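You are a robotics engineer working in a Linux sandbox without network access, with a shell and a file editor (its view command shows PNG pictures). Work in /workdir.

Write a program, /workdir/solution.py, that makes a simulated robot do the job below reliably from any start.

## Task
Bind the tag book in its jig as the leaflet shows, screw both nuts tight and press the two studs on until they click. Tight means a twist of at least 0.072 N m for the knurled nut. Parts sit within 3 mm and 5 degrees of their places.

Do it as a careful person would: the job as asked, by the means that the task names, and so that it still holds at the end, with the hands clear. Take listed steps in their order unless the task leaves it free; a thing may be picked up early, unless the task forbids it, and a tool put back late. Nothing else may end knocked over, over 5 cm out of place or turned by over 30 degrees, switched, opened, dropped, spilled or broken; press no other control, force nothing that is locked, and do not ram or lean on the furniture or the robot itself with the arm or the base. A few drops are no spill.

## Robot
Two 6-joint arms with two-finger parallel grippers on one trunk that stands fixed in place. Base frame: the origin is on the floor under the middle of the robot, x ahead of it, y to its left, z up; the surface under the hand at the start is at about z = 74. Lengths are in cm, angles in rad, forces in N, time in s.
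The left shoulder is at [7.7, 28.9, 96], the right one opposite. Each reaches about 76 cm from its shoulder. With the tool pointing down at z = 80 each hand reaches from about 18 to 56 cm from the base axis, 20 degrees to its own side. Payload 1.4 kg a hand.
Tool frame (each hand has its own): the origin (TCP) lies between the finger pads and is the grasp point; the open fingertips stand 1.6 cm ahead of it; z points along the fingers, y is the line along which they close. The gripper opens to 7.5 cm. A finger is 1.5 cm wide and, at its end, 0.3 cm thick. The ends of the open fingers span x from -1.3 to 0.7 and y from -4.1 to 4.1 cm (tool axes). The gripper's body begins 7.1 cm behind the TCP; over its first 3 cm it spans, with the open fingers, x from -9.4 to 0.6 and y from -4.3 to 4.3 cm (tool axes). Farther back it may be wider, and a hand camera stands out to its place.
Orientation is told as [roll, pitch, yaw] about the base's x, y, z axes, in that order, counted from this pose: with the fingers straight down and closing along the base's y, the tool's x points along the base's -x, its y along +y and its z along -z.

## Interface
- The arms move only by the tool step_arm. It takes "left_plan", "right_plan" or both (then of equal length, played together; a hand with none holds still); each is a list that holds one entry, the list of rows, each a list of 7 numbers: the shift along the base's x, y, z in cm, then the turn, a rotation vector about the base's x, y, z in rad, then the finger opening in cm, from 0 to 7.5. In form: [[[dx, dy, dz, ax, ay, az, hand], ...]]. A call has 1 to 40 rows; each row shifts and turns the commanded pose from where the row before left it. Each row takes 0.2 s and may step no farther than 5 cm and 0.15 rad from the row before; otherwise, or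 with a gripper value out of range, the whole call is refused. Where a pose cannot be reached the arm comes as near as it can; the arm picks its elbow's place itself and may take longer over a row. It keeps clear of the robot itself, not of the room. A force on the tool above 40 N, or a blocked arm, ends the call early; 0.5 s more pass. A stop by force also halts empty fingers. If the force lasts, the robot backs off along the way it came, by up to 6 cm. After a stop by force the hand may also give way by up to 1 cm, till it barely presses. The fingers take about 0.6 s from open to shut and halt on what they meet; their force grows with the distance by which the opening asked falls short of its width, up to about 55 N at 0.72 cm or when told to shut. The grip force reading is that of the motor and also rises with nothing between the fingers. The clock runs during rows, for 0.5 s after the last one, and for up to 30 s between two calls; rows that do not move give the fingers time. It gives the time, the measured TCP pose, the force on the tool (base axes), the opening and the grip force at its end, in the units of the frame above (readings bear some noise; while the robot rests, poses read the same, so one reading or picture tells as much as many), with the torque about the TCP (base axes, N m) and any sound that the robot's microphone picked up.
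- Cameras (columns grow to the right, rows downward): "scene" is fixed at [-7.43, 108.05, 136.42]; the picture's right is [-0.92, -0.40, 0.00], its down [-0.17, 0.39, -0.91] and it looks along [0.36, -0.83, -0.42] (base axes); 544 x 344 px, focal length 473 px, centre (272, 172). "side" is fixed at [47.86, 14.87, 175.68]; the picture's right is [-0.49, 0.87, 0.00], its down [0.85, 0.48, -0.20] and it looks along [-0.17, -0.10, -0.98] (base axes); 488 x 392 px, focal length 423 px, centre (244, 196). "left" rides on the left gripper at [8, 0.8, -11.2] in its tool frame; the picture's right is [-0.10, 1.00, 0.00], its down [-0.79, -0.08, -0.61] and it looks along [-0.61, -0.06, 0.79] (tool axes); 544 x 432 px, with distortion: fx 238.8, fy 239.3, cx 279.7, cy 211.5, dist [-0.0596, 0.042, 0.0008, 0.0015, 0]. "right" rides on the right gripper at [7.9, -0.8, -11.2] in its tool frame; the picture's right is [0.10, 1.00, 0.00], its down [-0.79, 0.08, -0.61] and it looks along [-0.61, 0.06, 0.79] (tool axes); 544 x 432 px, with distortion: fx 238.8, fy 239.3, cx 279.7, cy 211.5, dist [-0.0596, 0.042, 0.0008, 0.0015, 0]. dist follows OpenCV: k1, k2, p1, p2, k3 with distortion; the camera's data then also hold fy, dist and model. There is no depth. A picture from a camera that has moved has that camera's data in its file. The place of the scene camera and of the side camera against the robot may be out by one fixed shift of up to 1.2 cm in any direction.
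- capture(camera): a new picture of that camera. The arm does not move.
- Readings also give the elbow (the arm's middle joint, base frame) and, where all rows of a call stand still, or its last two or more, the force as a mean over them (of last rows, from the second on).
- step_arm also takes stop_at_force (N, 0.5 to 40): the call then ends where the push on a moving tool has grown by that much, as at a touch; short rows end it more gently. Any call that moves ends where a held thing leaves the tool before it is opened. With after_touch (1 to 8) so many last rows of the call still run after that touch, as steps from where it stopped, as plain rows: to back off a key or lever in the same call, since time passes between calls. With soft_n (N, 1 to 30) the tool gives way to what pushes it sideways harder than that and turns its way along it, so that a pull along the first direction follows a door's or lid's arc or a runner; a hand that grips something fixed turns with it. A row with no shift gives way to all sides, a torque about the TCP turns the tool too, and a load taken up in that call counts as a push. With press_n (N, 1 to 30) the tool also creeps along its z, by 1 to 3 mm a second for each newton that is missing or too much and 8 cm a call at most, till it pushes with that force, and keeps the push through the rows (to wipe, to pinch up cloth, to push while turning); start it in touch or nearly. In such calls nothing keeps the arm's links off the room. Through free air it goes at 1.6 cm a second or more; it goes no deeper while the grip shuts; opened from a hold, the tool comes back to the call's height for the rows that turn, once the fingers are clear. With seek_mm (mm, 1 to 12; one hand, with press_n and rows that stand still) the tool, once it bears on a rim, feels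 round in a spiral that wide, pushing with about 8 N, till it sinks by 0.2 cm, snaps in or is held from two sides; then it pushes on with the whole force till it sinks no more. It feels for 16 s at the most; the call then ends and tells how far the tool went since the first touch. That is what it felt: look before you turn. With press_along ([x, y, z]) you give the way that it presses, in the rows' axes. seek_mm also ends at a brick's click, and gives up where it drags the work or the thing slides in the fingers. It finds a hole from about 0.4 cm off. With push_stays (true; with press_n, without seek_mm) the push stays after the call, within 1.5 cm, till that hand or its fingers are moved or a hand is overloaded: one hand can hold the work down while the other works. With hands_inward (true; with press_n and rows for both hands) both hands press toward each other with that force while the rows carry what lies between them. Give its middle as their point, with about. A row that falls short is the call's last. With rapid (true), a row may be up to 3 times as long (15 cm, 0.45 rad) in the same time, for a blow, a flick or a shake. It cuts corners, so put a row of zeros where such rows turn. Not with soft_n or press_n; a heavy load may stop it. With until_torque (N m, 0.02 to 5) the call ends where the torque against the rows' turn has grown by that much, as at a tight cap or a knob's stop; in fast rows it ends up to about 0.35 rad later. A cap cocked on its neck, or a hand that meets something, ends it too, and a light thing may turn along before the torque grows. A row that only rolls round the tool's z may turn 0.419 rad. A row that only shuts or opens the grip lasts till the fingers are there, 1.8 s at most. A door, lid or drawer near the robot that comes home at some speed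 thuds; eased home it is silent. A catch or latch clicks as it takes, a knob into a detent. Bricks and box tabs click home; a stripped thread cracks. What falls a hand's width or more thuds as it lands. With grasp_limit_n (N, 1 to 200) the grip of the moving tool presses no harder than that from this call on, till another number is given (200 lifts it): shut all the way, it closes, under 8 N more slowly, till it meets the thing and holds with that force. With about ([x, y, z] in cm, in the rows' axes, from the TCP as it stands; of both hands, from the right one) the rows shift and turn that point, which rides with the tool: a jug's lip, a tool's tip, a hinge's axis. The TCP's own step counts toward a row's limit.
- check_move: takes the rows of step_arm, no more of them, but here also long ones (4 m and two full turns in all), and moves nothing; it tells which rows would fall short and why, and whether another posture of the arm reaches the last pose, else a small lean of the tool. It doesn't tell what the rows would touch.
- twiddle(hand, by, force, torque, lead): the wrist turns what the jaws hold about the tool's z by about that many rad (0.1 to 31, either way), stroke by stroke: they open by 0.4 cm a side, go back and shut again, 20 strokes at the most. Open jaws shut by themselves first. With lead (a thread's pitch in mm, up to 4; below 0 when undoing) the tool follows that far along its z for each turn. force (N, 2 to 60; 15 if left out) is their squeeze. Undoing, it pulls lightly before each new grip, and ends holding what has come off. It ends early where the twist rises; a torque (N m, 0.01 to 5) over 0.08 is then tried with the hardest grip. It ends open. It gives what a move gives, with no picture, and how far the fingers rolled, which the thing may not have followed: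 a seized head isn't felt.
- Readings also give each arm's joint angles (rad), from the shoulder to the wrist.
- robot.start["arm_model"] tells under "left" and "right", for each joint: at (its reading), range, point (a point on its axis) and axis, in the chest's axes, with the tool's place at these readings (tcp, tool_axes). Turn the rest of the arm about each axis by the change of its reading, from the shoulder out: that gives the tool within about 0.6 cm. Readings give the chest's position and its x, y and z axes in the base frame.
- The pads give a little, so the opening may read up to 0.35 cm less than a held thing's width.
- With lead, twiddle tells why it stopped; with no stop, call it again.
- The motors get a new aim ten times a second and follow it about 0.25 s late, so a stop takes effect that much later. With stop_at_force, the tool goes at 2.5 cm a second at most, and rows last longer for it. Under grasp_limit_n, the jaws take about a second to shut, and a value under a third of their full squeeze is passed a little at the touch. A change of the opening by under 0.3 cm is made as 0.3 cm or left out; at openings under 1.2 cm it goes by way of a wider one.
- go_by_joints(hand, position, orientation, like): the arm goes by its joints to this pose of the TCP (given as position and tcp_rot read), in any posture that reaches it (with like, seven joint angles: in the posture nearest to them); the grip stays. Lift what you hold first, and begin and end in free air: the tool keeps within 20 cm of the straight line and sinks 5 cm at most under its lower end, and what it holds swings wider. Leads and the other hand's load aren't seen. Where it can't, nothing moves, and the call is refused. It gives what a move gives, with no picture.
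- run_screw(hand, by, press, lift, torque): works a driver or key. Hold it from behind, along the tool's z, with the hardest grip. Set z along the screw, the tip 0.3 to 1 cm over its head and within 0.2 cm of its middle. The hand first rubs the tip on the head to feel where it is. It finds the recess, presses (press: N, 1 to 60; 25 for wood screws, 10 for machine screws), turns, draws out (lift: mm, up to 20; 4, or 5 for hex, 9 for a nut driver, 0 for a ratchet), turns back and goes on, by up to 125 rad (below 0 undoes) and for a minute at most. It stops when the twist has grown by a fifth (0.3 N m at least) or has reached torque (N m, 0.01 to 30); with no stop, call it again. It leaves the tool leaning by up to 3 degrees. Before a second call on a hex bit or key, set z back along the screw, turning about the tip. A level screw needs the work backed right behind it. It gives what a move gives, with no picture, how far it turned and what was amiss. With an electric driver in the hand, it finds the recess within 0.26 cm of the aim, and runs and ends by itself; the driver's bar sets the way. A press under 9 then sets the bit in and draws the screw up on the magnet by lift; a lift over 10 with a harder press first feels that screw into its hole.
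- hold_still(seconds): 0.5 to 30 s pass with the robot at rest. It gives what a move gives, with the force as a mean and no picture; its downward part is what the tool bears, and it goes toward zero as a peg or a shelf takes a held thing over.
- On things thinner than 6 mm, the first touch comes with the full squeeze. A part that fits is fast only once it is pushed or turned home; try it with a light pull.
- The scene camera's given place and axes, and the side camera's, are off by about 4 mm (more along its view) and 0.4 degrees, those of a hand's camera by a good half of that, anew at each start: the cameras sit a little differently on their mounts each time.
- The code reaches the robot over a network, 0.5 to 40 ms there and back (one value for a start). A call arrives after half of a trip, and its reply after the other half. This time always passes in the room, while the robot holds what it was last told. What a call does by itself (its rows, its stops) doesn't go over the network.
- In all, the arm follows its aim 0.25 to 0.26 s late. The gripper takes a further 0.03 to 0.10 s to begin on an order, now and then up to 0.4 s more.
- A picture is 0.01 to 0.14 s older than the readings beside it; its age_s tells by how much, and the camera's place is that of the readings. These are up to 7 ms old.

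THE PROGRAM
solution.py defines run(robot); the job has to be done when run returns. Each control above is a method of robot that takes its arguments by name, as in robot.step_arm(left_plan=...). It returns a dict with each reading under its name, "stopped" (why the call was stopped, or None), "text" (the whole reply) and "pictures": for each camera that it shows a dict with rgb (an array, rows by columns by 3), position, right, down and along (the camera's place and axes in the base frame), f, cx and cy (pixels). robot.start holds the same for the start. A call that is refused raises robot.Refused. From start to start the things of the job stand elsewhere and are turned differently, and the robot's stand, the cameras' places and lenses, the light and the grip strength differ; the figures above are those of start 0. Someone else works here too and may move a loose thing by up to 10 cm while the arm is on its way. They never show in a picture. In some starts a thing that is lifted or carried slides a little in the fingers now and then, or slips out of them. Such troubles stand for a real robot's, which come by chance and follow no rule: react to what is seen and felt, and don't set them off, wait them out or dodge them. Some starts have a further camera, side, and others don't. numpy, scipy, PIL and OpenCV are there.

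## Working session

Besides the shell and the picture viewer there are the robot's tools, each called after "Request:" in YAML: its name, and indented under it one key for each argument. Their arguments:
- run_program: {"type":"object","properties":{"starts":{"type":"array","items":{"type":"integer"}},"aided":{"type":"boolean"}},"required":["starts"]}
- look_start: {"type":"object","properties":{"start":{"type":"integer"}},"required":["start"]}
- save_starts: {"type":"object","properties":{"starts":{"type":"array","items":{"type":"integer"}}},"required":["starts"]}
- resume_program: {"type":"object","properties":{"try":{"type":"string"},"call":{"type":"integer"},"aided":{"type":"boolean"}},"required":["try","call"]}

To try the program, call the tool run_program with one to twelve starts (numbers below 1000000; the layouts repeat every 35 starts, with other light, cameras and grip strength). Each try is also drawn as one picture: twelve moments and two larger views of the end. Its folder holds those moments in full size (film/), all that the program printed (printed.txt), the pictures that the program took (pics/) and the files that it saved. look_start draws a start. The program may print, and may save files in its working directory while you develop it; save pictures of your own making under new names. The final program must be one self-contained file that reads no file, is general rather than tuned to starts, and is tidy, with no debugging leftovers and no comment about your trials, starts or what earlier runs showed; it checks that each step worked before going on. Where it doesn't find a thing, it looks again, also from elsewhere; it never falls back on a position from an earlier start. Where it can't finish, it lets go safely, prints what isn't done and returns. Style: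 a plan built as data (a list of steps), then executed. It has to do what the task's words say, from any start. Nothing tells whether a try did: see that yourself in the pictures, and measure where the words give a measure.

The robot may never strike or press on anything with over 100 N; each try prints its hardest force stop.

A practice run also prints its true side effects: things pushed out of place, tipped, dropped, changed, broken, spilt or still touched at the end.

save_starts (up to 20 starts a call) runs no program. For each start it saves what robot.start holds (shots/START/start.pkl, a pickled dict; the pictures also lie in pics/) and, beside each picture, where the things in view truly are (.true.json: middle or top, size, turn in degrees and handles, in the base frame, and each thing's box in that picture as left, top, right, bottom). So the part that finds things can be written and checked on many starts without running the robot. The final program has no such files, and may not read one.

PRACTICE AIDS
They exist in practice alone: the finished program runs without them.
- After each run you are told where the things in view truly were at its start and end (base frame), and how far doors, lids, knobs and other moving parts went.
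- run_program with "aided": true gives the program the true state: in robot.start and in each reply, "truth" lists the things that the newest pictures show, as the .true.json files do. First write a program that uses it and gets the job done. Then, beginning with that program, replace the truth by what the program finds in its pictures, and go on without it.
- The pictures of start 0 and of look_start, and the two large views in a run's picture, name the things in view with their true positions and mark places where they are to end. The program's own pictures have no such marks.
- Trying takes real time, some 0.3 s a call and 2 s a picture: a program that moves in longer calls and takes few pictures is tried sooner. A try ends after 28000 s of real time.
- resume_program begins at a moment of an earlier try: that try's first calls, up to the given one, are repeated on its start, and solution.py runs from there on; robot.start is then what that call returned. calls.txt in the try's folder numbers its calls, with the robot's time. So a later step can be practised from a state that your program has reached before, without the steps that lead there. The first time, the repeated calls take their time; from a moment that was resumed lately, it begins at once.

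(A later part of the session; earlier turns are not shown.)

```bash
cd /workdir; cat src/60_job*
```

```text
# ---------------------------------------------------------------- the job

CLOSED = BACK + 4 * BAR + 3 * SHEET     # the height of the front cover's underside
CERTAIN = 0.62                          # the share of the book's outline that a picture must back
SEATED = 0.45                           # a part that looks higher than this is held up
TURN = 2 * np.pi
RELAY = np.array([-13, -6.5, TABLE - PLATE])    # where one hand lays a part down for the other, in the jig's frame
VIEWPOINTS = [(-12, 26, -10), (-2, 26, -10), (-12, 0, -10), (-12, 0, 20), (-12, 20, 20), (-12, 34, 5), (-2, 0, -10),
              (-2, 16, -10)]            # ahead of the jig, toward the hand's own side, and the tool's tilt
STRAINS = [(book, table) for book in (0, 0.06, 0.11, 0.16, 0.2, 0.25, 0.33, 0.5)
           for table in (0, 0.06, 0.11, 0.2) if table <= book] + [(0.5, 0.33)]
FREE_RUN = 5.6 * TURN                   # a nut surely turns this far before it meets the cover
PATIENCE = 700                          # s; a step that has taken longer is not tried again


def table_spots(kind):
    """Poses for a part on the free table before the jig."""
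    return [upright(RELAY + aside * Y, turn) @ frame(-kind.middle) for aside in (0, -4)
            for turn in np.radians([0] if kind.round else [0, -12, 12, -25, 25])]


def search_offsets(kind):
    """Where to try a fit, counted from where the pictures put it; they are least sure along the line of sight."""
    if kind.round:
        offsets = [(0, 0), (-0.11, 0), (0.11, 0), (0, 0.11), (0, -0.11), (-0.22, 0), (0.22, 0)]
    else:
        offsets = [(radius * np.sin(angle), radius * np.cos(angle)) for radius, count in ((0, 1), (0.11, 4), (0.2, 6))
                   for angle in TURN * np.arange(count) / count]
    return [frame([x, y, 0]) for x, y in [(0, 0)] * 2 + offsets]


class OutOfReach(Interrupted):
    """No posture of the arms serves."""


class Sighting:
    """A part that was seen lying at a pose, counted from where the jig first stood."""

    def __init__(self, kind, pose, backed):
        self.kind, self.pose, self.backed = kind, pose, backed

    def covers(self, other):
        middle = carry(inverse(self.pose) @ other.pose, other.kind.middle)[:2]
        return cv2.pointPolygonTest(self.kind.outline.astype(np.float32), middle.tolist(), True) > -0.6

    def overlaps(self, other):
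        return self.covers(other) or other.covers(self)


class Job:
    """One hand works at the book. The other passes it the parts that it cannot reach, by way of the table."""

    def __init__(self, robot):
        self.worker, self.helper = Hand(robot, "left"), Hand(robot, "right")
        self.loose = []                 # sightings of the parts that lie about
        self.bound = []                 # (kind, pose in the jig's frame) of the parts in the book
        self.hunts = self.retries = 0   # these counts vary the places to look from
        self.begun = False              # whether this step's part may have been left in the book

    def other(self, hand):
        return self.helper if hand is self.worker else self.worker

    def clock(self):
        return max(hand.reply["clock"] for hand in (self.worker, self.helper))

    def use(self, hand):
        self.other(hand).park()
        return hand

    def book(self, hand):
        """The shapes of the book so far, with their poses."""
        return [(kind.shape, hand.jig @ pose) for kind, pose in self.bound]

    def fixtures(self, hand):
        return [(JIG, hand.jig)] + self.book(hand)

    def easiest(self, planner, *arguments):
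        """What a planner gives with the least strain on the arms' reach that will do."""
        for strains in STRAINS:
            for hand in (self.worker, self.helper):
                hand.book_strain, hand.table_strain = strains
            plan = planner(*arguments)
            if plan:
                return plan
        raise OutOfReach("no posture of the arms reaches there")

    def get_ready(self):
        for hand in (self.helper, self.worker):
            if hand.home is None:
                self.use(hand).find_jig()
                for viewpoint in VIEWPOINTS[:2]:
                    self.survey(hand, *viewpoint, PARTS)
        if self.ease(self.helper) > self.ease(self.worker) + 0.03:
            self.worker, self.helper = self.helper, self.worker

    @staticmethod
    def ease(hand):
        """How well a hand reaches the posts with a page; all is alike where it does not fall short."""
        poses = [hand.jig @ frame(POST_TOP * Z) @ grasp for grasp in fitting_grasps(PINK_PAGE, hand.outward)]
        return min(max(map(hand.room, poses)), -0.14)

    # ---- finding parts

    def survey(self, hand, ahead, aside, tilt, kinds):
        """Note the loose parts seen from a viewpoint."""
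        x, y = carry(hand.home, BINDING_JIG.middle)[:2]
        self.use(hand).stand_at([x + ahead, y + aside * hand.outward, 96], 0, tilt)
        picture, area = hand.look(), (x - 30, x + 16, hand.pose[1, 3] - 28, hand.pose[1, 3] + 28)
        for kind in kinds:
            for fit in picture.search(kind, area, TRAY + 0.4 * (kind.height == SHEET), self.fixtures(hand)):
                self.remember(hand, kind, fit.pose, fit.backed)

    def remember(self, hand, kind, pose, backed=2.0):
        """Note a part, unless the book or a part that was seen better explains the sight."""
        x, y, _ = carry(inverse(hand.jig) @ pose, kind.middle)
        new = Sighting(kind, inverse(hand.home) @ levelled(pose), backed)
        rivals = [seen for seen in self.loose if seen.overlaps(new)]
        if not (abs(x) < 4 and -13 < y < 2.5) and all(backed > rival.backed for rival in rivals):
            self.loose = [seen for seen in self.loose if seen not in rivals] + [new]

    def sightings(self, kind):
        return [seen for seen in self.loose if seen.kind is kind]

    def hunt(self, kind, first):
        """Look round, with this hand first and each time from other places, till one more part of a kind is noted."""
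        known, shift, self.hunts = len(self.sightings(kind)), (0, 3, -3)[self.hunts % 3], self.hunts + 1
        for hand in (first, self.other(first)):
            for ahead, aside, tilt in VIEWPOINTS:
                self.survey(hand, ahead + shift, aside + shift, tilt, [kind])
                if len(self.sightings(kind)) > known:
                    return

    def whereabouts(self, kind):
        """Take a sighting from the notes: the best one, but first one that is in the way of passing parts over."""
        for _ in range(2):
            if not self.sightings(kind):
                self.hunt(kind, self.worker)
        if not self.sightings(kind):
            raise Interrupted(f"no {kind.name} is to be seen")
        best = max(self.sightings(kind),
                   key=lambda seen: seen.backed + (np.linalg.norm(carry(seen.pose, kind.middle) - RELAY) < 12))
        self.loose.remove(best)
        return best.pose

    # ---- fetching parts

    def plan_fetch(self, kind, place, usable):
        """The hand, the part's pose and the grasp to take it with, and where to lay it down if it must be;
        None if it is out of reach."""
        near, grasps = (carry(place, kind.middle) - BINDING_JIG.middle)[1] * self.worker.outward > -10, usable()
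        if not grasps:
            return None
        for grasp in grasps if near else ():
            pose = self.worker.workable(kind, self.worker.home @ place, grasp)
            if pose is not None:
                return self.worker, pose, grasp, None
        spots = [spot for grasp in grasps for spot in table_spots(kind)
                 if self.worker.workable(kind, self.worker.home @ spot, grasp, trays=1.5) is not None]
        for hand in (self.worker, self.helper) if near else (self.helper, self.worker):
            for grasp in carrying_grasps(kind):
                pose = hand.workable(kind, hand.home @ place, grasp)
                for spot in spots if pose is not None else ():
                    laid = hand.workable(kind, hand.home @ spot, grasp)
                    if laid is not None:
                        return hand, pose, grasp, laid
        return None

    def fetch(self, kind, usable):
        """Get a part of this kind into the worker's fingers, in one of the grasps that usable lists."""
        for _ in range(8):
            try:
                hand, pose, grasp, spot = self.easiest(self.plan_fetch, kind, self.whereabouts(kind), usable)
            except OutOfReach:
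                continue
            found = self.use(hand).approach(kind, pose, grasp, self.fixtures(hand))
            if found is None:
                self.hunt(kind, hand)
                continue
            if np.linalg.norm(difference(found, pose) * [1, 1, 1, 8, 8, 8]) > 2.5:
                self.remember(hand, kind, found)
                continue
            hand.pick(kind, found, grasp, self.fixtures(hand))
            if spot is None:
                return
            hand.put(spot)
            self.remember(hand, kind, spot)
        raise Interrupted(f"the {kind.name} could not be picked up")

    # ---- work at the book

    def line_up(self, base, pose, others):
        """Look at the part in the fingers and at a shape under it. Gives that shape's pose."""
        hand = self.worker
        picture = hand.look()
        hand.check_load(picture)
        fit = picture.refit(base, pose, others + [(hand.load.shape, hand.pose @ hand.held)])
        if fit.backed < CERTAIN:
            raise Interrupted("the book is not where it was")
        return fit.pose

    def hover(self, base, pose, others, place):
        """Bring the held part just over a place on a shape. Gives the shape's pose, and the tool's for that place."""
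        hand = self.worker
        for last in (False, False, False, True):
            pose = self.line_up(base, pose, others)
            goal = pose @ place @ inverse(hand.held)
            if last or np.linalg.norm(difference(shifted(goal, 0.5 * Z), hand.pose) * [1, 1, 0.7, 6, 6, 4]) < 0.48:
                return pose, shifted(goal, (goal - hand.pose)[:3, :3] @ hand.held[:3, 3])
            hand.slide(shifted(goal, 0.5 * Z))

    def set_on(self, base, pose, others, place):
        """Fit the held part over what stands up from a shape; place is its pose there as it first touches.
        Gives the shape's pose as last seen."""
        hand, self.begun = self.worker, True
        goal = pose @ place @ inverse(hand.held)
        hand.travel(shifted(goal, (TRAVEL - goal[2, 3]) * Z))
        for count, offset in enumerate(search_offsets(hand.load)):
            pose, goal = self.hover(base, pose, others, place @ offset)
            if self.slips_on(goal, base, pose, others, place) if hand.load.round else hand.peck(goal, 3, 3 * count):
                return pose
            hand.hoist(goal[2, 3] + 0.6)
        raise Interrupted(f"the {hand.load.name} does not go on")

    def slips_on(self, goal, base, pose, others, place):
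        """Bear down on a nut or stud and see whether it sinks over its post or pin, or rests on the top."""
        hand = self.worker
        if hand.pose[2, 3] < goal[2, 3] + 0.4:
            hand.hoist(goal[2, 3] + 0.6)
        hand.take_aim(goal)
        hand.hoist(goal[2, 3] - 0.5)
        for push in (3, 5):
            hand.bear(goal, -push * Z)
            x, y, z = (inverse(self.line_up(base, pose, others) @ place) @ hand.pose @ hand.held)[:3, 3]
            note("sits", at=np.array([x, y, z]), entered=-0.6 < z < -0.2)
            if not -0.25 < z < -0.04:
                break
        if -0.2 < z < 0.35 and np.hypot(x, y) < 0.7:
            hand.correct_range(z - 0.02)
        return -0.6 < z <= -0.2 and np.hypot(x, y) < 0.45

    def view_seat(self, kind, seat, grasp):
        """Take a picture of a seat in the book, and find what it lies on there: the jig, or else the front cover."""
        hand = self.use(self.worker)
        if kind.round:
            base, level, others = COVER, frame(CLOSED * Z), self.trimmings()
            viewpoint = carry(hand.jig @ seat, [-3, (0, 2, -2)[self.retries % 3], 7])
            hand.stand_at(viewpoint, np.degrees(yaw_of(hand.jig @ seat)), -15)
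        else:
            base, level, others = JIG, frame(), self.book(hand)
            view = hand.jig @ seat @ grasp
            view = shifted(view, (TRAVEL - view[2, 3]) * Z)
            if np.linalg.norm(difference(view, hand.pose)[:3]) > 1.5 or hand.grip < kind.width:
                hand.travel(view, grip=OPEN)
        picture = hand.look()
        fit = picture.refit(base, hand.jig @ level, others + [(kind.shape, hand.jig @ seat)])
        if fit.backed < CERTAIN:
            hand.find_jig()
            raise Interrupted("the book is not where it was")
        hand.jig = fit.pose @ inverse(level)
        return picture

    def inspect(self, kind, seat, grasp, highest, sure=CERTAIN):
        """Look for a part at its seat in the book, or held up above it. Gives how far above, or None."""
        hand, picture, best = self.worker, self.view_seat(kind, seat, grasp), Fit(seat)
        spread = [0.1, 0.1, 0.4, 0.002, 0.002, 0.002] if kind.round else [0.1, 0.1, 0.4, 0.06, 0.03, 0.03]
        for height in np.arange(seat[2, 3], highest + 0.1, 0.3):
            raised = hand.jig @ shifted(seat, (height - seat[2, 3]) * Z)
            fit = picture.fit(kind.shape, raised, spread, 2, [(JIG, hand.jig)], tries=2)
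            if fit.backed > best.backed + 0.03 and picture.resembles(kind, fit.pose):
                best = fit
        astray = (inverse(hand.jig @ seat) @ best.pose)[:3, 3]
        note("confirm", name=kind.name, astray=twist_of(inverse(hand.jig @ seat) @ best.pose), backed=(0, best.backed))
        return astray[2] if best.backed > min(sure, kind.sure) and np.hypot(*astray[:2]) < 0.35 else None

    def confirm(self, kind, seat, grasp):
        """Count a part to the book if it is seen at its seat."""
        height = self.inspect(kind, seat, grasp, seat[2, 3] + 0.6, sure=0.52)
        if height is None or height > SEATED:
            raise Interrupted(f"the {kind.name} does not sit where it should")
        self.bound.append((kind, seat))

    def regrasp(self, kind, pose, grasp):
        """Take hold of a part that is on its post or pin already."""
        hand = self.worker
        hand.travel(shifted(pose @ grasp, 2 * Z), grip=min(OPEN, kind.width + 1.4))
        hand.engaged = True
        hand.take_hold(kind, pose, grasp, ())

    # ---- pages and bars

    def threading_grasps(self, kind, seat):
        hand = self.worker
        rooms = [(hand.room(hand.jig @ seat @ grasp, hand.jig @ frame((POST_TOP + 0.6) * Z) @ grasp), grasp)
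                 for grasp in fitting_grasps(kind, hand.outward)]
        rooms.sort(key=lambda pair: -min(pair[0], -0.15))
        return [grasp for room, grasp in rooms if room > -hand.book_strain]

    def thread(self, kind):
        """Thread a page or bar onto the posts and lay it on the stack."""
        hand, seat = self.worker, frame((BACK + sum(other.height for other, _ in self.bound)) * Z)
        usable = partial(self.threading_grasps, kind, seat)
        grasp = self.easiest(usable)[0]
        height = self.inspect(kind, seat, grasp, POST_TOP) if self.begun else None
        if height is None:
            self.fetch(kind, usable)
        elif height > SEATED:
            self.regrasp(kind, hand.jig @ shifted(seat, height * Z), grasp)
        if hand.load:
            grasp = inverse(hand.held)
            self.lower(seat)
        self.confirm(kind, seat, grasp)

    def lower(self, seat):
        """Work the held page or bar over the posts' ends and their shoulders, down to its seat."""
        hand, shoulder = self.worker, frame((POST_TOP - THREAD) * Z)
        depth = min(0.25, (shoulder - seat)[2, 3] / 2)
        for _ in range(3):
            if not hand.engaged:
                hand.jig = self.set_on(JIG, hand.jig, self.book(hand), frame(POST_TOP * Z))
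            goal = hand.jig @ shoulder @ inverse(hand.held)
            hand.engaged = hand.pose[2, 3] < goal[2, 3] - 0.3 or hand.peck(goal, 12, depth=depth)
            if hand.engaged:
                break
            hand.hoist(goal[2, 3] + THREAD + 0.6)
        else:
            raise Interrupted(f"the {hand.load.name} sticks on the posts")
        goal = shifted(hand.jig @ seat @ inverse(hand.held), 0.3 * Z)
        if goal[2, 3] < hand.pose[2, 3]:
            hand.slide(goal, speed=0.6, free=False)
        hand.let_go()

    # ---- nuts

    def trimmings(self):
        """The shapes on the front cover, with their poses."""
        return [(kind.shape, self.worker.jig @ pose) for kind, pose in self.bound if kind.round]

    def sweep(self, position, grasp):
        """The least and greatest yaw of a nut at this position between which a grasp can turn it, if wide enough."""
        hand = self.worker
        middle, ends = yaw_of(hand.facing(position)), []
        for way in (-1, 1):
            turns = middle + way * np.radians(np.arange(0, 91, 10))
            ends += list(takewhile(lambda turn: hand.can_work(upright(position + Z / 2, turn) @ grasp), turns))[-1:]
        return ends if ends and np.ptp(ends) > 0.8 else None

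    def screwing_grasps(self, position):
        sweeps = [(self.sweep(position, grasp), grasp) for grasp in fitting_grasps(KNURLED_NUT, self.worker.outward)]
        spans = [(min(np.ptp(ends), 2.0), grasp) for ends, grasp in sweeps if ends]
        return [grasp for _, grasp in sorted(spans, key=lambda span: -span[0])]

    def screw(self, x):
        """Set a nut on the post at x and screw it down tight."""
        hand, seat = self.worker, frame([x, 0, CLOSED + SHEET])
        position = (hand.jig @ seat)[:3, 3]
        seat, usable = inverse(hand.jig) @ hand.facing(position), partial(self.screwing_grasps, position)
        grasp = self.easiest(usable)[0]
        height = self.inspect(KNURLED_NUT, seat, grasp, POST_TOP) if self.begun else None
        if height is None:
            self.fetch(KNURLED_NUT, usable)
            least, greatest = self.easiest(self.sweep, position, hand.grasp)
            cover = hand.jig @ frame(CLOSED * Z)
            place = upright([x, 0, POST_TOP - CLOSED], (least + 3 * greatest) / 4 - yaw_of(cover))
            cover = self.set_on(COVER, cover, self.trimmings(), place)
            hand.engaged = True
            self.tighten(carry(cover, [x, 0, SHEET]), FREE_RUN)
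        else:
            self.regrasp(KNURLED_NUT, hand.jig @ shifted(seat, height * Z), grasp)
            self.tighten(hand.source[:3, 3] - height * Z, 0)
        hand.let_go()
        self.confirm(KNURLED_NUT, seat, hand.grasp)

    def tighten(self, centre, slack):
        """Turn the nut down: in whole strokes for its slack, then bit by bit till its twist has clearly risen above
        what the arm needs while the nut runs freely."""
        hand, felt, idle = self.worker, 0.0, 0.11
        least, greatest = self.easiest(self.sweep, centre, hand.grasp)
        nut = hand.pose @ hand.held
        yaw = yaw_of(nut)
        tool = upright([*centre[:2], nut[2, 3]], yaw) @ inverse(hand.held)
        steadying = 7 * unit(carry(hand.jig, [0, -1.5, 0]) - centre - Z)         # holds the book down in its jig
        while felt < 0.14:
            if slack < -8 * TURN:
                raise Interrupted("the nut does not get tight")
            if yaw < least + 0.15:
                hand.release()
                tool, yaw = hand.turn(upright(centre + 0.1 * Z, yaw) @ hand.grasp, centre, greatest - yaw), greatest
                hand.settle(tool, 0.22, 0.2, 3)
                hand.shut()
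            step = min(yaw - least, max(slack, 0.2))
            force = -3 * Z if slack > 0 else steadying
            tool, yaw, slack = hand.turn(tool, centre, -step, force=force), yaw - step, slack - step
            felt = max(0.0, felt + hand.twist - idle - 0.045) * (slack < 0)
            idle += 0.15 * min(hand.twist - idle, 0.04)
            note("probe", twist=hand.twist, felt=felt, idle=idle, slack=slack, yaw=yaw, miss=difference(hand.pose, tool), lag=hand.aim - hand.joints, truth=peek(hand) if yaw < least + 0.15 and slack < 2 or felt >= 0.14 else None)
        hand.turn(tool, centre, 0.06, force=steadying)

    # ---- studs

    def pressing_grasps(self, kind, seat):
        hand = self.worker
        poses = [hand.facing((hand.jig @ seat)[:3, 3] + height * Z) for height in (0, 2.5)]
        return [grasp for grasp in fitting_grasps(kind, hand.outward)
                if hand.can_work(*(pose @ grasp for pose in poses))]

    def press(self, kind, y):
        """Set a stud on the pin at y and press it till it clicks."""
        seat = frame([0, y, CLOSED + SHEET])
        self.worker, self.helper = sorted((self.worker, self.helper),
                                          key=lambda hand: np.linalg.norm((hand.home @ seat)[:3, 3] - hand.points[0]))
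        hand = self.worker
        usable = partial(self.pressing_grasps, kind, seat)
        seat = inverse(hand.jig) @ hand.facing((hand.jig @ seat)[:3, 3])
        grasp = self.easiest(usable)[0]
        height = self.inspect(kind, seat, grasp, CLOSED + PIN_TOP) if self.begun else None
        if height is None:
            self.fetch(kind, usable)
            cover, hand.clicks = hand.jig @ frame(CLOSED * Z), 0
            cover = self.set_on(COVER, cover, self.trimmings(), upright([0, y, PIN_TOP], yaw_of(seat)))
            hand.engaged = True
            self.push_home(cover @ upright([0, y, SHEET], yaw_of(seat)) @ inverse(hand.held))
        elif not hand.clicks:
            self.regrasp(kind, hand.jig @ shifted(seat, height * Z), grasp)
            self.push_home(shifted(hand.pose, -height * Z))
        self.confirm(kind, seat, hand.grasp)

    def push_home(self, goal):
        """Push harder and harder till the stud clicks; a slant toward the fingers' own line spares the wrist."""
        hand = self.worker
        for push in (6, 11, 15, 18, 21, 24):
            if not hand.clicks:
                hand.bear(goal, push * (0.45 * goal[:3, 2] * [1, 1, 0] - Z))
                note("press", push=push, heard=hand.reply.get("heard"), miss=difference(hand.pose, goal))
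        if not hand.clicks:
            raise Interrupted(f"the {hand.load.name} does not click")
        hand.let_go()

    # ---- trouble

    def recover(self):
        """Empty both hands safely: a part that is on its post stays there, any other goes back where it lay."""
        for hand in (self.worker, self.helper):
            kind = None if hand.engaged else hand.load
            hand.relax()
            hand.send([], still=2)
            if kind:
                if hand.holds() and np.linalg.norm(difference(hand.source @ hand.grasp, hand.pose)[:3]) > 1:
                    hand.put(hand.source)
                    self.begun = False
                self.remember(hand, kind, hand.source)
            hand.let_go()

    def withdraw(self):
        self.recover()
        self.helper.park()
        self.worker.park()

    def attempt(self, text, action, arguments):
        """Do a step, clearing up and trying again after trouble. Tells whether it was done."""
        self.begun, deadline = False, self.clock() + PATIENCE
        for count in range(8):
            self.retries = count
            try:
                if count:
                    self.recover()
                action(self, *arguments)
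                return True
            except (Interrupted, self.worker.robot.Refused) as trouble:
                print(f"While trying to {text}: {trouble}")
                note("trouble", text=str(trouble))
                if self.clock() > deadline:
                    break
        return False


PLAN = [
    ("find the jig and the parts", Job.get_ready),
    ("thread the first spacer bar", Job.thread, SPACER_BAR),
    ("thread the pink page", Job.thread, PINK_PAGE),
    ("thread the second spacer bar", Job.thread, SPACER_BAR),
    ("thread the cream page", Job.thread, CREAM_PAGE),
    ("thread the third spacer bar", Job.thread, SPACER_BAR),
    ("thread the gold page", Job.thread, GOLD_PAGE),
    ("thread the fourth spacer bar", Job.thread, SPACER_BAR),
    ("thread the front cover", Job.thread, FRONT_COVER),
    ("screw the far nut tight", Job.screw, POST_X),
    ("screw the near nut tight", Job.screw, -POST_X),
    ("press on the rose stud", Job.press, ROSE_STUD, MIDDLE_PIN),
    ("press on the jewel stud", Job.press, JEWEL_STUD, TIP_PIN),
    ("take the hands clear", Job.withdraw),
]


def run(robot):
    job = Job(robot)
    for index, (text, action, *arguments) in enumerate(PLAN):
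        if not job.attempt(text, action, arguments):
            print("Not done:", "; ".join(step[0] for step in PLAN[index:]))
            job.attempt("let go", Job.withdraw, ())
            return
    print("The book is bound.")
```

```bash
cd /workdir; cat src/50_hand*
```

```text
# ---------------------------------------------------------------- hands

TRAVEL = PLATE + 10                     # the tool's least height on its way from place to place
LOOSELY = [2, 2, 2, 0.08, 0.08, 0.08]   # how far the jig may be from where a first look puts it
LEVEL = [0.002] * 3                     # how far a round part may be turned from upright
PLACE_ERROR = 0.5                       # of the tool's place as it is read
JOINT_ERRORS = [0.012, 0.025, 0.03, 0.04, 0.04, 0.05]


class Hand(Arm):
    """An arm with its camera, whose true place on the hand comes from where it sees the fingers."""

    def __init__(self, robot, side):
        super().__init__(robot, side)
        data = robot.start["pictures"][side]
        axes = Rotation.from_matrix(np.transpose([data["right"], data["down"], data["along"]])).as_matrix()
        drawn = inverse(frame(data["position"], axes)) @ self.pose
        self.mount = inverse(Picture(data).fit(Fingers(self.opening), drawn, [0.25] * 3 + [0.004] * 3, 12).pose)
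        self.outward = 1 if side == "left" else -1
        self.home = self.jig = None                         # the jig's pose as first and as last seen by this hand
        self.table_tint = None
        self.book_strain = self.table_strain = 0.0          # how far plans may eat into the joints' spare room
        self.load = self.held = None                        # the kind in the fingers and its pose in the tool's frame
        self.pinched = None                                 # that pose as the fingers shut, or after the last slip
        self.grasp = self.source = None                     # the grasp that was meant, and where the part lay
        self.engaged = False                                # whether that part is on its post or pin

    def look(self):
        picture = Picture(self.robot.capture(camera=self.side)["pictures"][self.side], self.pose @ self.mount)
        picture.blank_gripper(self.mount, self.opening)
        picture.table_tint = self.table_tint
        return picture

    # ---- getting about

    def rise(self, height=TRAVEL):
        if self.pose[2, 3] < height - 1:
            self.slide(shifted(self.pose, (height - self.pose[2, 3]) * Z), speed=2.5)

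    def travel(self, pose, **options):
        """Go up, across and down to a pose."""
        if np.linalg.norm(difference(pose, self.pose) * [1, 1, 0.2, 5, 5, 5]) < 1 and not options:
            return self.slide(pose)
        self.rise()
        self.swing(shifted(pose, max(0, TRAVEL - pose[2, 3]) * Z), **options)
        if pose[2, 3] < TRAVEL:
            self.slide(pose)

    def stand_at(self, position, yaw, tilt):
        """Go to a viewpoint, or to the nearest one in reach."""
        pose = frame(position, attitude(np.radians(yaw), np.radians(tilt)))
        ring = self.points[0] + 35 * unit((pose[:3, 3] - self.points[0]) * [1, 1, 0])
        choices = [shifted(pose, share * (ring - pose[:3, 3]) * [1, 1, 0]) for share in np.arange(0, 0.8, 0.05)]
        self.travel(max(choices, key=lambda choice: min(self.room(choice), 0)), grip=OPEN)

    def park(self):
        position = [28, 42, 95] if self.side == "left" else [30, -32, 95]
        if np.linalg.norm(self.pose[:3, 3] - position) > 4:
            self.travel(frame(position, DOWN))
            self.relax()

    def clears(self, points, poses, margin, table, trays):
        """Whether these points of the tool keep off the leaflet, off the book by a margin, and so high above the
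        jig's plate where they are over the table or the trays."""
        x, y, z = np.vstack([carry(inverse(self.jig) @ pose, points) for pose in poses]).T
        aside = np.abs(y - BINDING_JIG.middle[1])
        over_book = np.maximum(np.abs(x) - WIDTH / 2, aside - LENGTH / 2) < margin
        floor = np.where(over_book, POST_TOP + 1, np.where(aside < 12.5, table, trays))
        return np.all((z > floor) & (x < 12 + 0.3 * z))

    def can_work(self, *poses, at_book=True):
        """Whether the tool reaches these poses from above, with its camera and body clear."""
        strain = self.book_strain if at_book else self.table_strain
        return self.clears(HULL, poses, 1.7, 0.7, 1.0) and self.room(*poses) > -strain

    def facing(self, position):
        """The upright pose at a position that is turned the way the arm reaches there."""
        return upright(position, np.arctan2(*(position - self.points[0])[1::-1]))

    def workable(self, kind, pose, grasp, trays=0.5):
        """The pose, or one in which the part looks the same, that the grasp can be used at; else None."""
        if kind.round:
            twins = [self.facing(pose[:3, 3]) @ upright((0, 0, 0), turn) for turn in np.radians([0, -25, 25, -50, 50])]
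        else:
            twins = [pose @ upright((0, 0, 0), turn) for turn in ((0, np.pi) if kind is SPACER_BAR else (0,))]
        return next((twin for twin in twins if self.clears(OPEN_FINGERS, [twin @ grasp], 0.6, 0.05, trays)
                     and self.can_work(twin @ grasp, shifted(twin @ grasp, 1.5 * Z), at_book=False)), None)

    # ---- finding the jig

    def spot_jig(self):
        """Look for the jig from one place after the other. Yields each fit with its picture."""
        for x, y in ((40, 2), (48, 8), (34, -6), (44, 14), (42, -4)):
            self.stand_at([x, y * self.outward, 101], 0, -12)
            picture = self.look()
            if self.home is None:
                self.table_tint = picture.table_tint = picture.common_tint((28, 64, -48, 48))
            for fit in picture.search(BINDING_JIG, (25, 75, -35, 35), PLATE)[:1]:
                flipped = self.home is not None and fit.pose[:3, 0] @ self.home[:3, 0] < 0
                pose = fit.pose @ upright(2 * BINDING_JIG.middle, np.pi) if flipped else fit.pose
                if self.home is None or np.linalg.norm(difference(pose, self.home)[:3]) < 12:
                    yield picture.fit(JIG, pose, LOOSELY, 5, tries=24), picture

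    def find_jig(self):
        """Find the jig; the first time, also the errors of the joint readings from how it looks from three sides."""
        for fit, picture in self.spot_jig():
            self.jig = upright(fit.pose[:3, 3], yaw_of(fit.pose))
            if self.home is not None:
                return
            if self.calibrate([(self.links, inverse(picture.camera) @ fit.pose, fit.information)]):
                self.home = self.jig
                return
            self.offsets, self.shift = np.zeros(6), np.zeros(3)
        raise Interrupted(f"the {self.side} camera does not find the jig")

    def calibrate(self, views):
        misfit = self.adjust(views)
        for yaw, tilt, offset in ((0, -20, [-1, 2, 13]), (-45, -25, [-2, 3, 12]), (-85, -30, [-2, 5, 12])):
            self.stand_at(carry(self.jig, BINDING_JIG.middle) + offset * np.array([1, self.outward, 1]),
                          yaw * self.outward, tilt)
            picture = self.look()
            fit = picture.fit(JIG, self.jig, LOOSELY, 24, tries=24)
            if fit.backed > SURE:
                views.append((self.links, inverse(picture.camera) @ fit.pose, fit.information))
                misfit = self.adjust(views)
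        return len(views) > 2 and misfit < 2.2

    def adjust(self, views):
        """Find the joints' offsets and the level jig's pose that best explain the views. Gives the misfit."""
        floor = np.diag([0.05, 0.05, 0.05, 0.003, 0.003, 0.003]) ** 2
        whiten = [np.linalg.cholesky(np.linalg.inv(np.linalg.inv(information + np.eye(6)) + floor)).T
                  for _, _, information in views]

        def misfit(values):
            offsets, self.shift, jig = values[:6], values[6:9], upright([*values[9:11], PLATE], values[11])
            errors = [offsets / JOINT_ERRORS, self.shift / 1.5]
            for weights, (links, pose, _) in zip(whiten, views):
                tool = self.forward(links + offsets)
                errors.append(weights @ twist_of(inverse(tool @ self.mount @ pose) @ jig))
                errors.append((difference(tool, self.forward(links))[:3] + self.shift) / PLACE_ERROR)
            return np.concatenate(errors)

        best = least_squares(misfit, np.r_[self.offsets, self.shift, self.jig[:2, 3], yaw_of(self.jig)],
                             loss="soft_l1", f_scale=2)
        self.offsets, self.shift, self.jig = best.x[:6], best.x[6:9], upright([*best.x[9:11], PLATE], best.x[11])
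        return np.sqrt(np.mean(best.fun ** 2))

    # ---- taking and leaving parts

    def approach(self, kind, pose, grasp, others):
        """Hover over a part and look at it closely. Gives its pose, or that of one like it near by, or None."""
        self.travel(shifted(pose @ grasp, 3 * Z), grip=min(OPEN, kind.width + 1.9))
        picture = self.look()
        fit = picture.fit_loose(kind, pose, 16, others)
        if fit.backed < max(kind.sure, SURE):
            x, y = carry(pose, kind.middle)[:2]
            fit = max([fit] + picture.search(kind, (x - 16, x + 16, y - 16, y + 16), pose[2, 3], others),
                      key=lambda fit: fit.backed)
        if fit.backed < 0.9 * kind.sure:
            return None
        return upright(fit.pose[:3, 3], yaw_of(pose)) if kind.round else levelled(fit.pose)

    def straddle(self, goal):
        """Bring the open fingers down to a pose."""
        above = shifted(goal, 0.7 * Z)
        self.slide(above)
        self.settle(above, 0.15, 0.3, 4)
        self.take_aim(goal, 0.07, 4)
        self.hoist(goal[2, 3])

    def gauge(self, kind, pose, others):
        """Set the fingertips on what a small part stands on, so that a picture tells how far off it is."""
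        above = self.pose
        self.hoist(above[2, 3] - fingertip(above) + pose[2, 3] - 0.5)
        for _ in range(5):
            height = fingertip(self.pose)
            self.bear(above, -3 * Z)
            if fingertip(self.pose) > height - 0.1:
                break
        pose = shifted(pose, (fingertip(self.pose) - 0.06 - pose[2, 3]) * Z)
        return self.look().fit(kind.shape, pose, [0.3, 0.3, 0.035, *LEVEL], 10, others).pose

    def take_hold(self, kind, pose, grasp, others):
        for slack in (0, 0, 0.1, 0.2):
            self.straddle(pose @ grasp)
            spread = [0.3, 0.3, 0.3, *(LEVEL if kind.round else (0.01, 0.01, 0.03))]
            if kind.round and not self.engaged:
                pose, spread = self.gauge(kind, pose, others), [0.02, 0.1, 0.1, *LEVEL]
                self.relax()
                self.settle(pose @ grasp, 0.1, 0.07, 5)
            fit = self.look().fit(kind.shape, pose, spread, 8, others)
            pose, miss = fit.pose, difference(self.pose, fit.pose @ grasp)
            if fit.backed < POSSIBLE:
                break
            if np.linalg.norm(miss[:2]) < 0.28 + slack and -0.25 - slack < miss[2] < (0.2 if kind.round else 0.48):
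                self.load, self.grasp, self.source, self.held = kind, grasp, pose, inverse(self.pose) @ pose
                self.held[1, 3] = 0
                self.pinched = self.held
                return self.shut()
        raise Interrupted(f"the {kind.name} is not between the fingers")

    def shut(self):
        self.send([], grip=0, still=3)
        self.check_grip()

    def pick(self, kind, pose, grasp, others):
        self.take_hold(kind, pose, grasp, others)
        self.rise()
        self.check_load(self.look())

    def holds(self):
        return self.grip == 0 and self.opening > 0.2

    def check_grip(self):
        if abs(self.opening - self.load.width + 0.1) > 0.4:
            raise Interrupted(f"the {self.load.name} is not held as it should be")

    def check_load(self, picture):
        """See where the part sits in the fingers now."""
        self.check_grip()
        kind, play = self.load, 1 if self.load.height == SHEET else 2
        expected = self.pose @ (self.held if kind.round else self.pinched)
        if kind.round:
            near, far = [0.01, 0.1, 0.15, *LEVEL], [0.3, 0.3, 0.5, 0.1, 0.2, 0.002]
        else:
            near, far = [0.15, 0.2, 0.1 * play, 0.025 * play, 0.02, 0.02], [0.2, 0.7, 0.7, 0.25, 0.03, 0.03]
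        fit = picture.fit(kind.shape, expected, near, 4)
        if fit.backed < (0.55 if kind.round else SURE):
            slipped = picture.fit(kind.shape, expected, far, 16, tries=24)
            if slipped.backed > 1.2 * fit.backed:
                fit, self.pinched = slipped, inverse(self.pose) @ slipped.pose
        if fit.backed < POSSIBLE:
            raise Interrupted(f"the {kind.name} has shifted in the fingers")
        self.held = inverse(self.pose) @ fit.pose

    def release(self):
        self.relax()
        self.send([], grip=min(OPEN, self.opening + 1.6), still=2)

    def let_go(self):
        """Open the fingers where they are, if they hold anything, and draw them up."""
        if self.holds():
            self.release()
        self.load, self.engaged = None, False
        self.rise()

    def put(self, pose):
        """Lay the part down at a pose."""
        goal = pose @ inverse(self.held)
        goal = shifted(goal, max(0, pose[2, 3] - fingertip(goal)) * Z)
        self.travel(shifted(goal, Z))
        self.slide(shifted(goal, -0.2 * Z), speed=0.4, free=False)
        self.let_go()

    # ---- fitting a part over a post or pin

    def peck(self, goal, rubs, first=0, depth=0.25):
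        """Lower the tool through a pose; if it is held up there, push and rub. Tells whether it got so deep."""
        deeper = shifted(goal, -depth * Z)
        self.take_aim(goal)
        self.hoist(goal[2, 3] - 0.5)
        self.rubbing = min(self.rubbing, 1.0)
        for count in range(rubs):
            if self.pose[2, 3] < deeper[2, 3]:
                break
            self.rub(deeper, np.pi / 4 + 1.18 * (first + count), 1.5 + 0.1 * count)
        miss = difference(self.pose, deeper)
        return miss[2] < 0 and np.linalg.norm(miss[:2]) < 0.5

    def correct_range(self, excess):
        """The held part looks this much higher than it is known to be, so it lies farther along the line of sight."""
        part = self.pose @ self.held
        sight = (part - self.pose @ self.mount)[:3, 3]
        step = np.clip(0.8 * excess / -unit(sight)[2], -0.3, 0.3) * unit(sight)
        self.held = inverse(self.pose) @ shifted(part, step)

    def turn(self, pose, centre, angle, **options):
        """Turn the tool from a pose about the upright line through a centre. Gives the new pose."""
        steps = np.r_[0.5, np.ones(int(abs(angle) / 0.13)), 0.5]
        poses = [frame(centre) @ upright((0, 0, 0), share * angle) @ frame(-centre) @ pose
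                 for share in np.cumsum(steps) / steps.sum()]
        path = [self.angles]
        for passed in poses:
            path.append(self.reach(passed, path[-1]))
        self.follow(path[1:], free=False, **options)
        return poses[-1]
```

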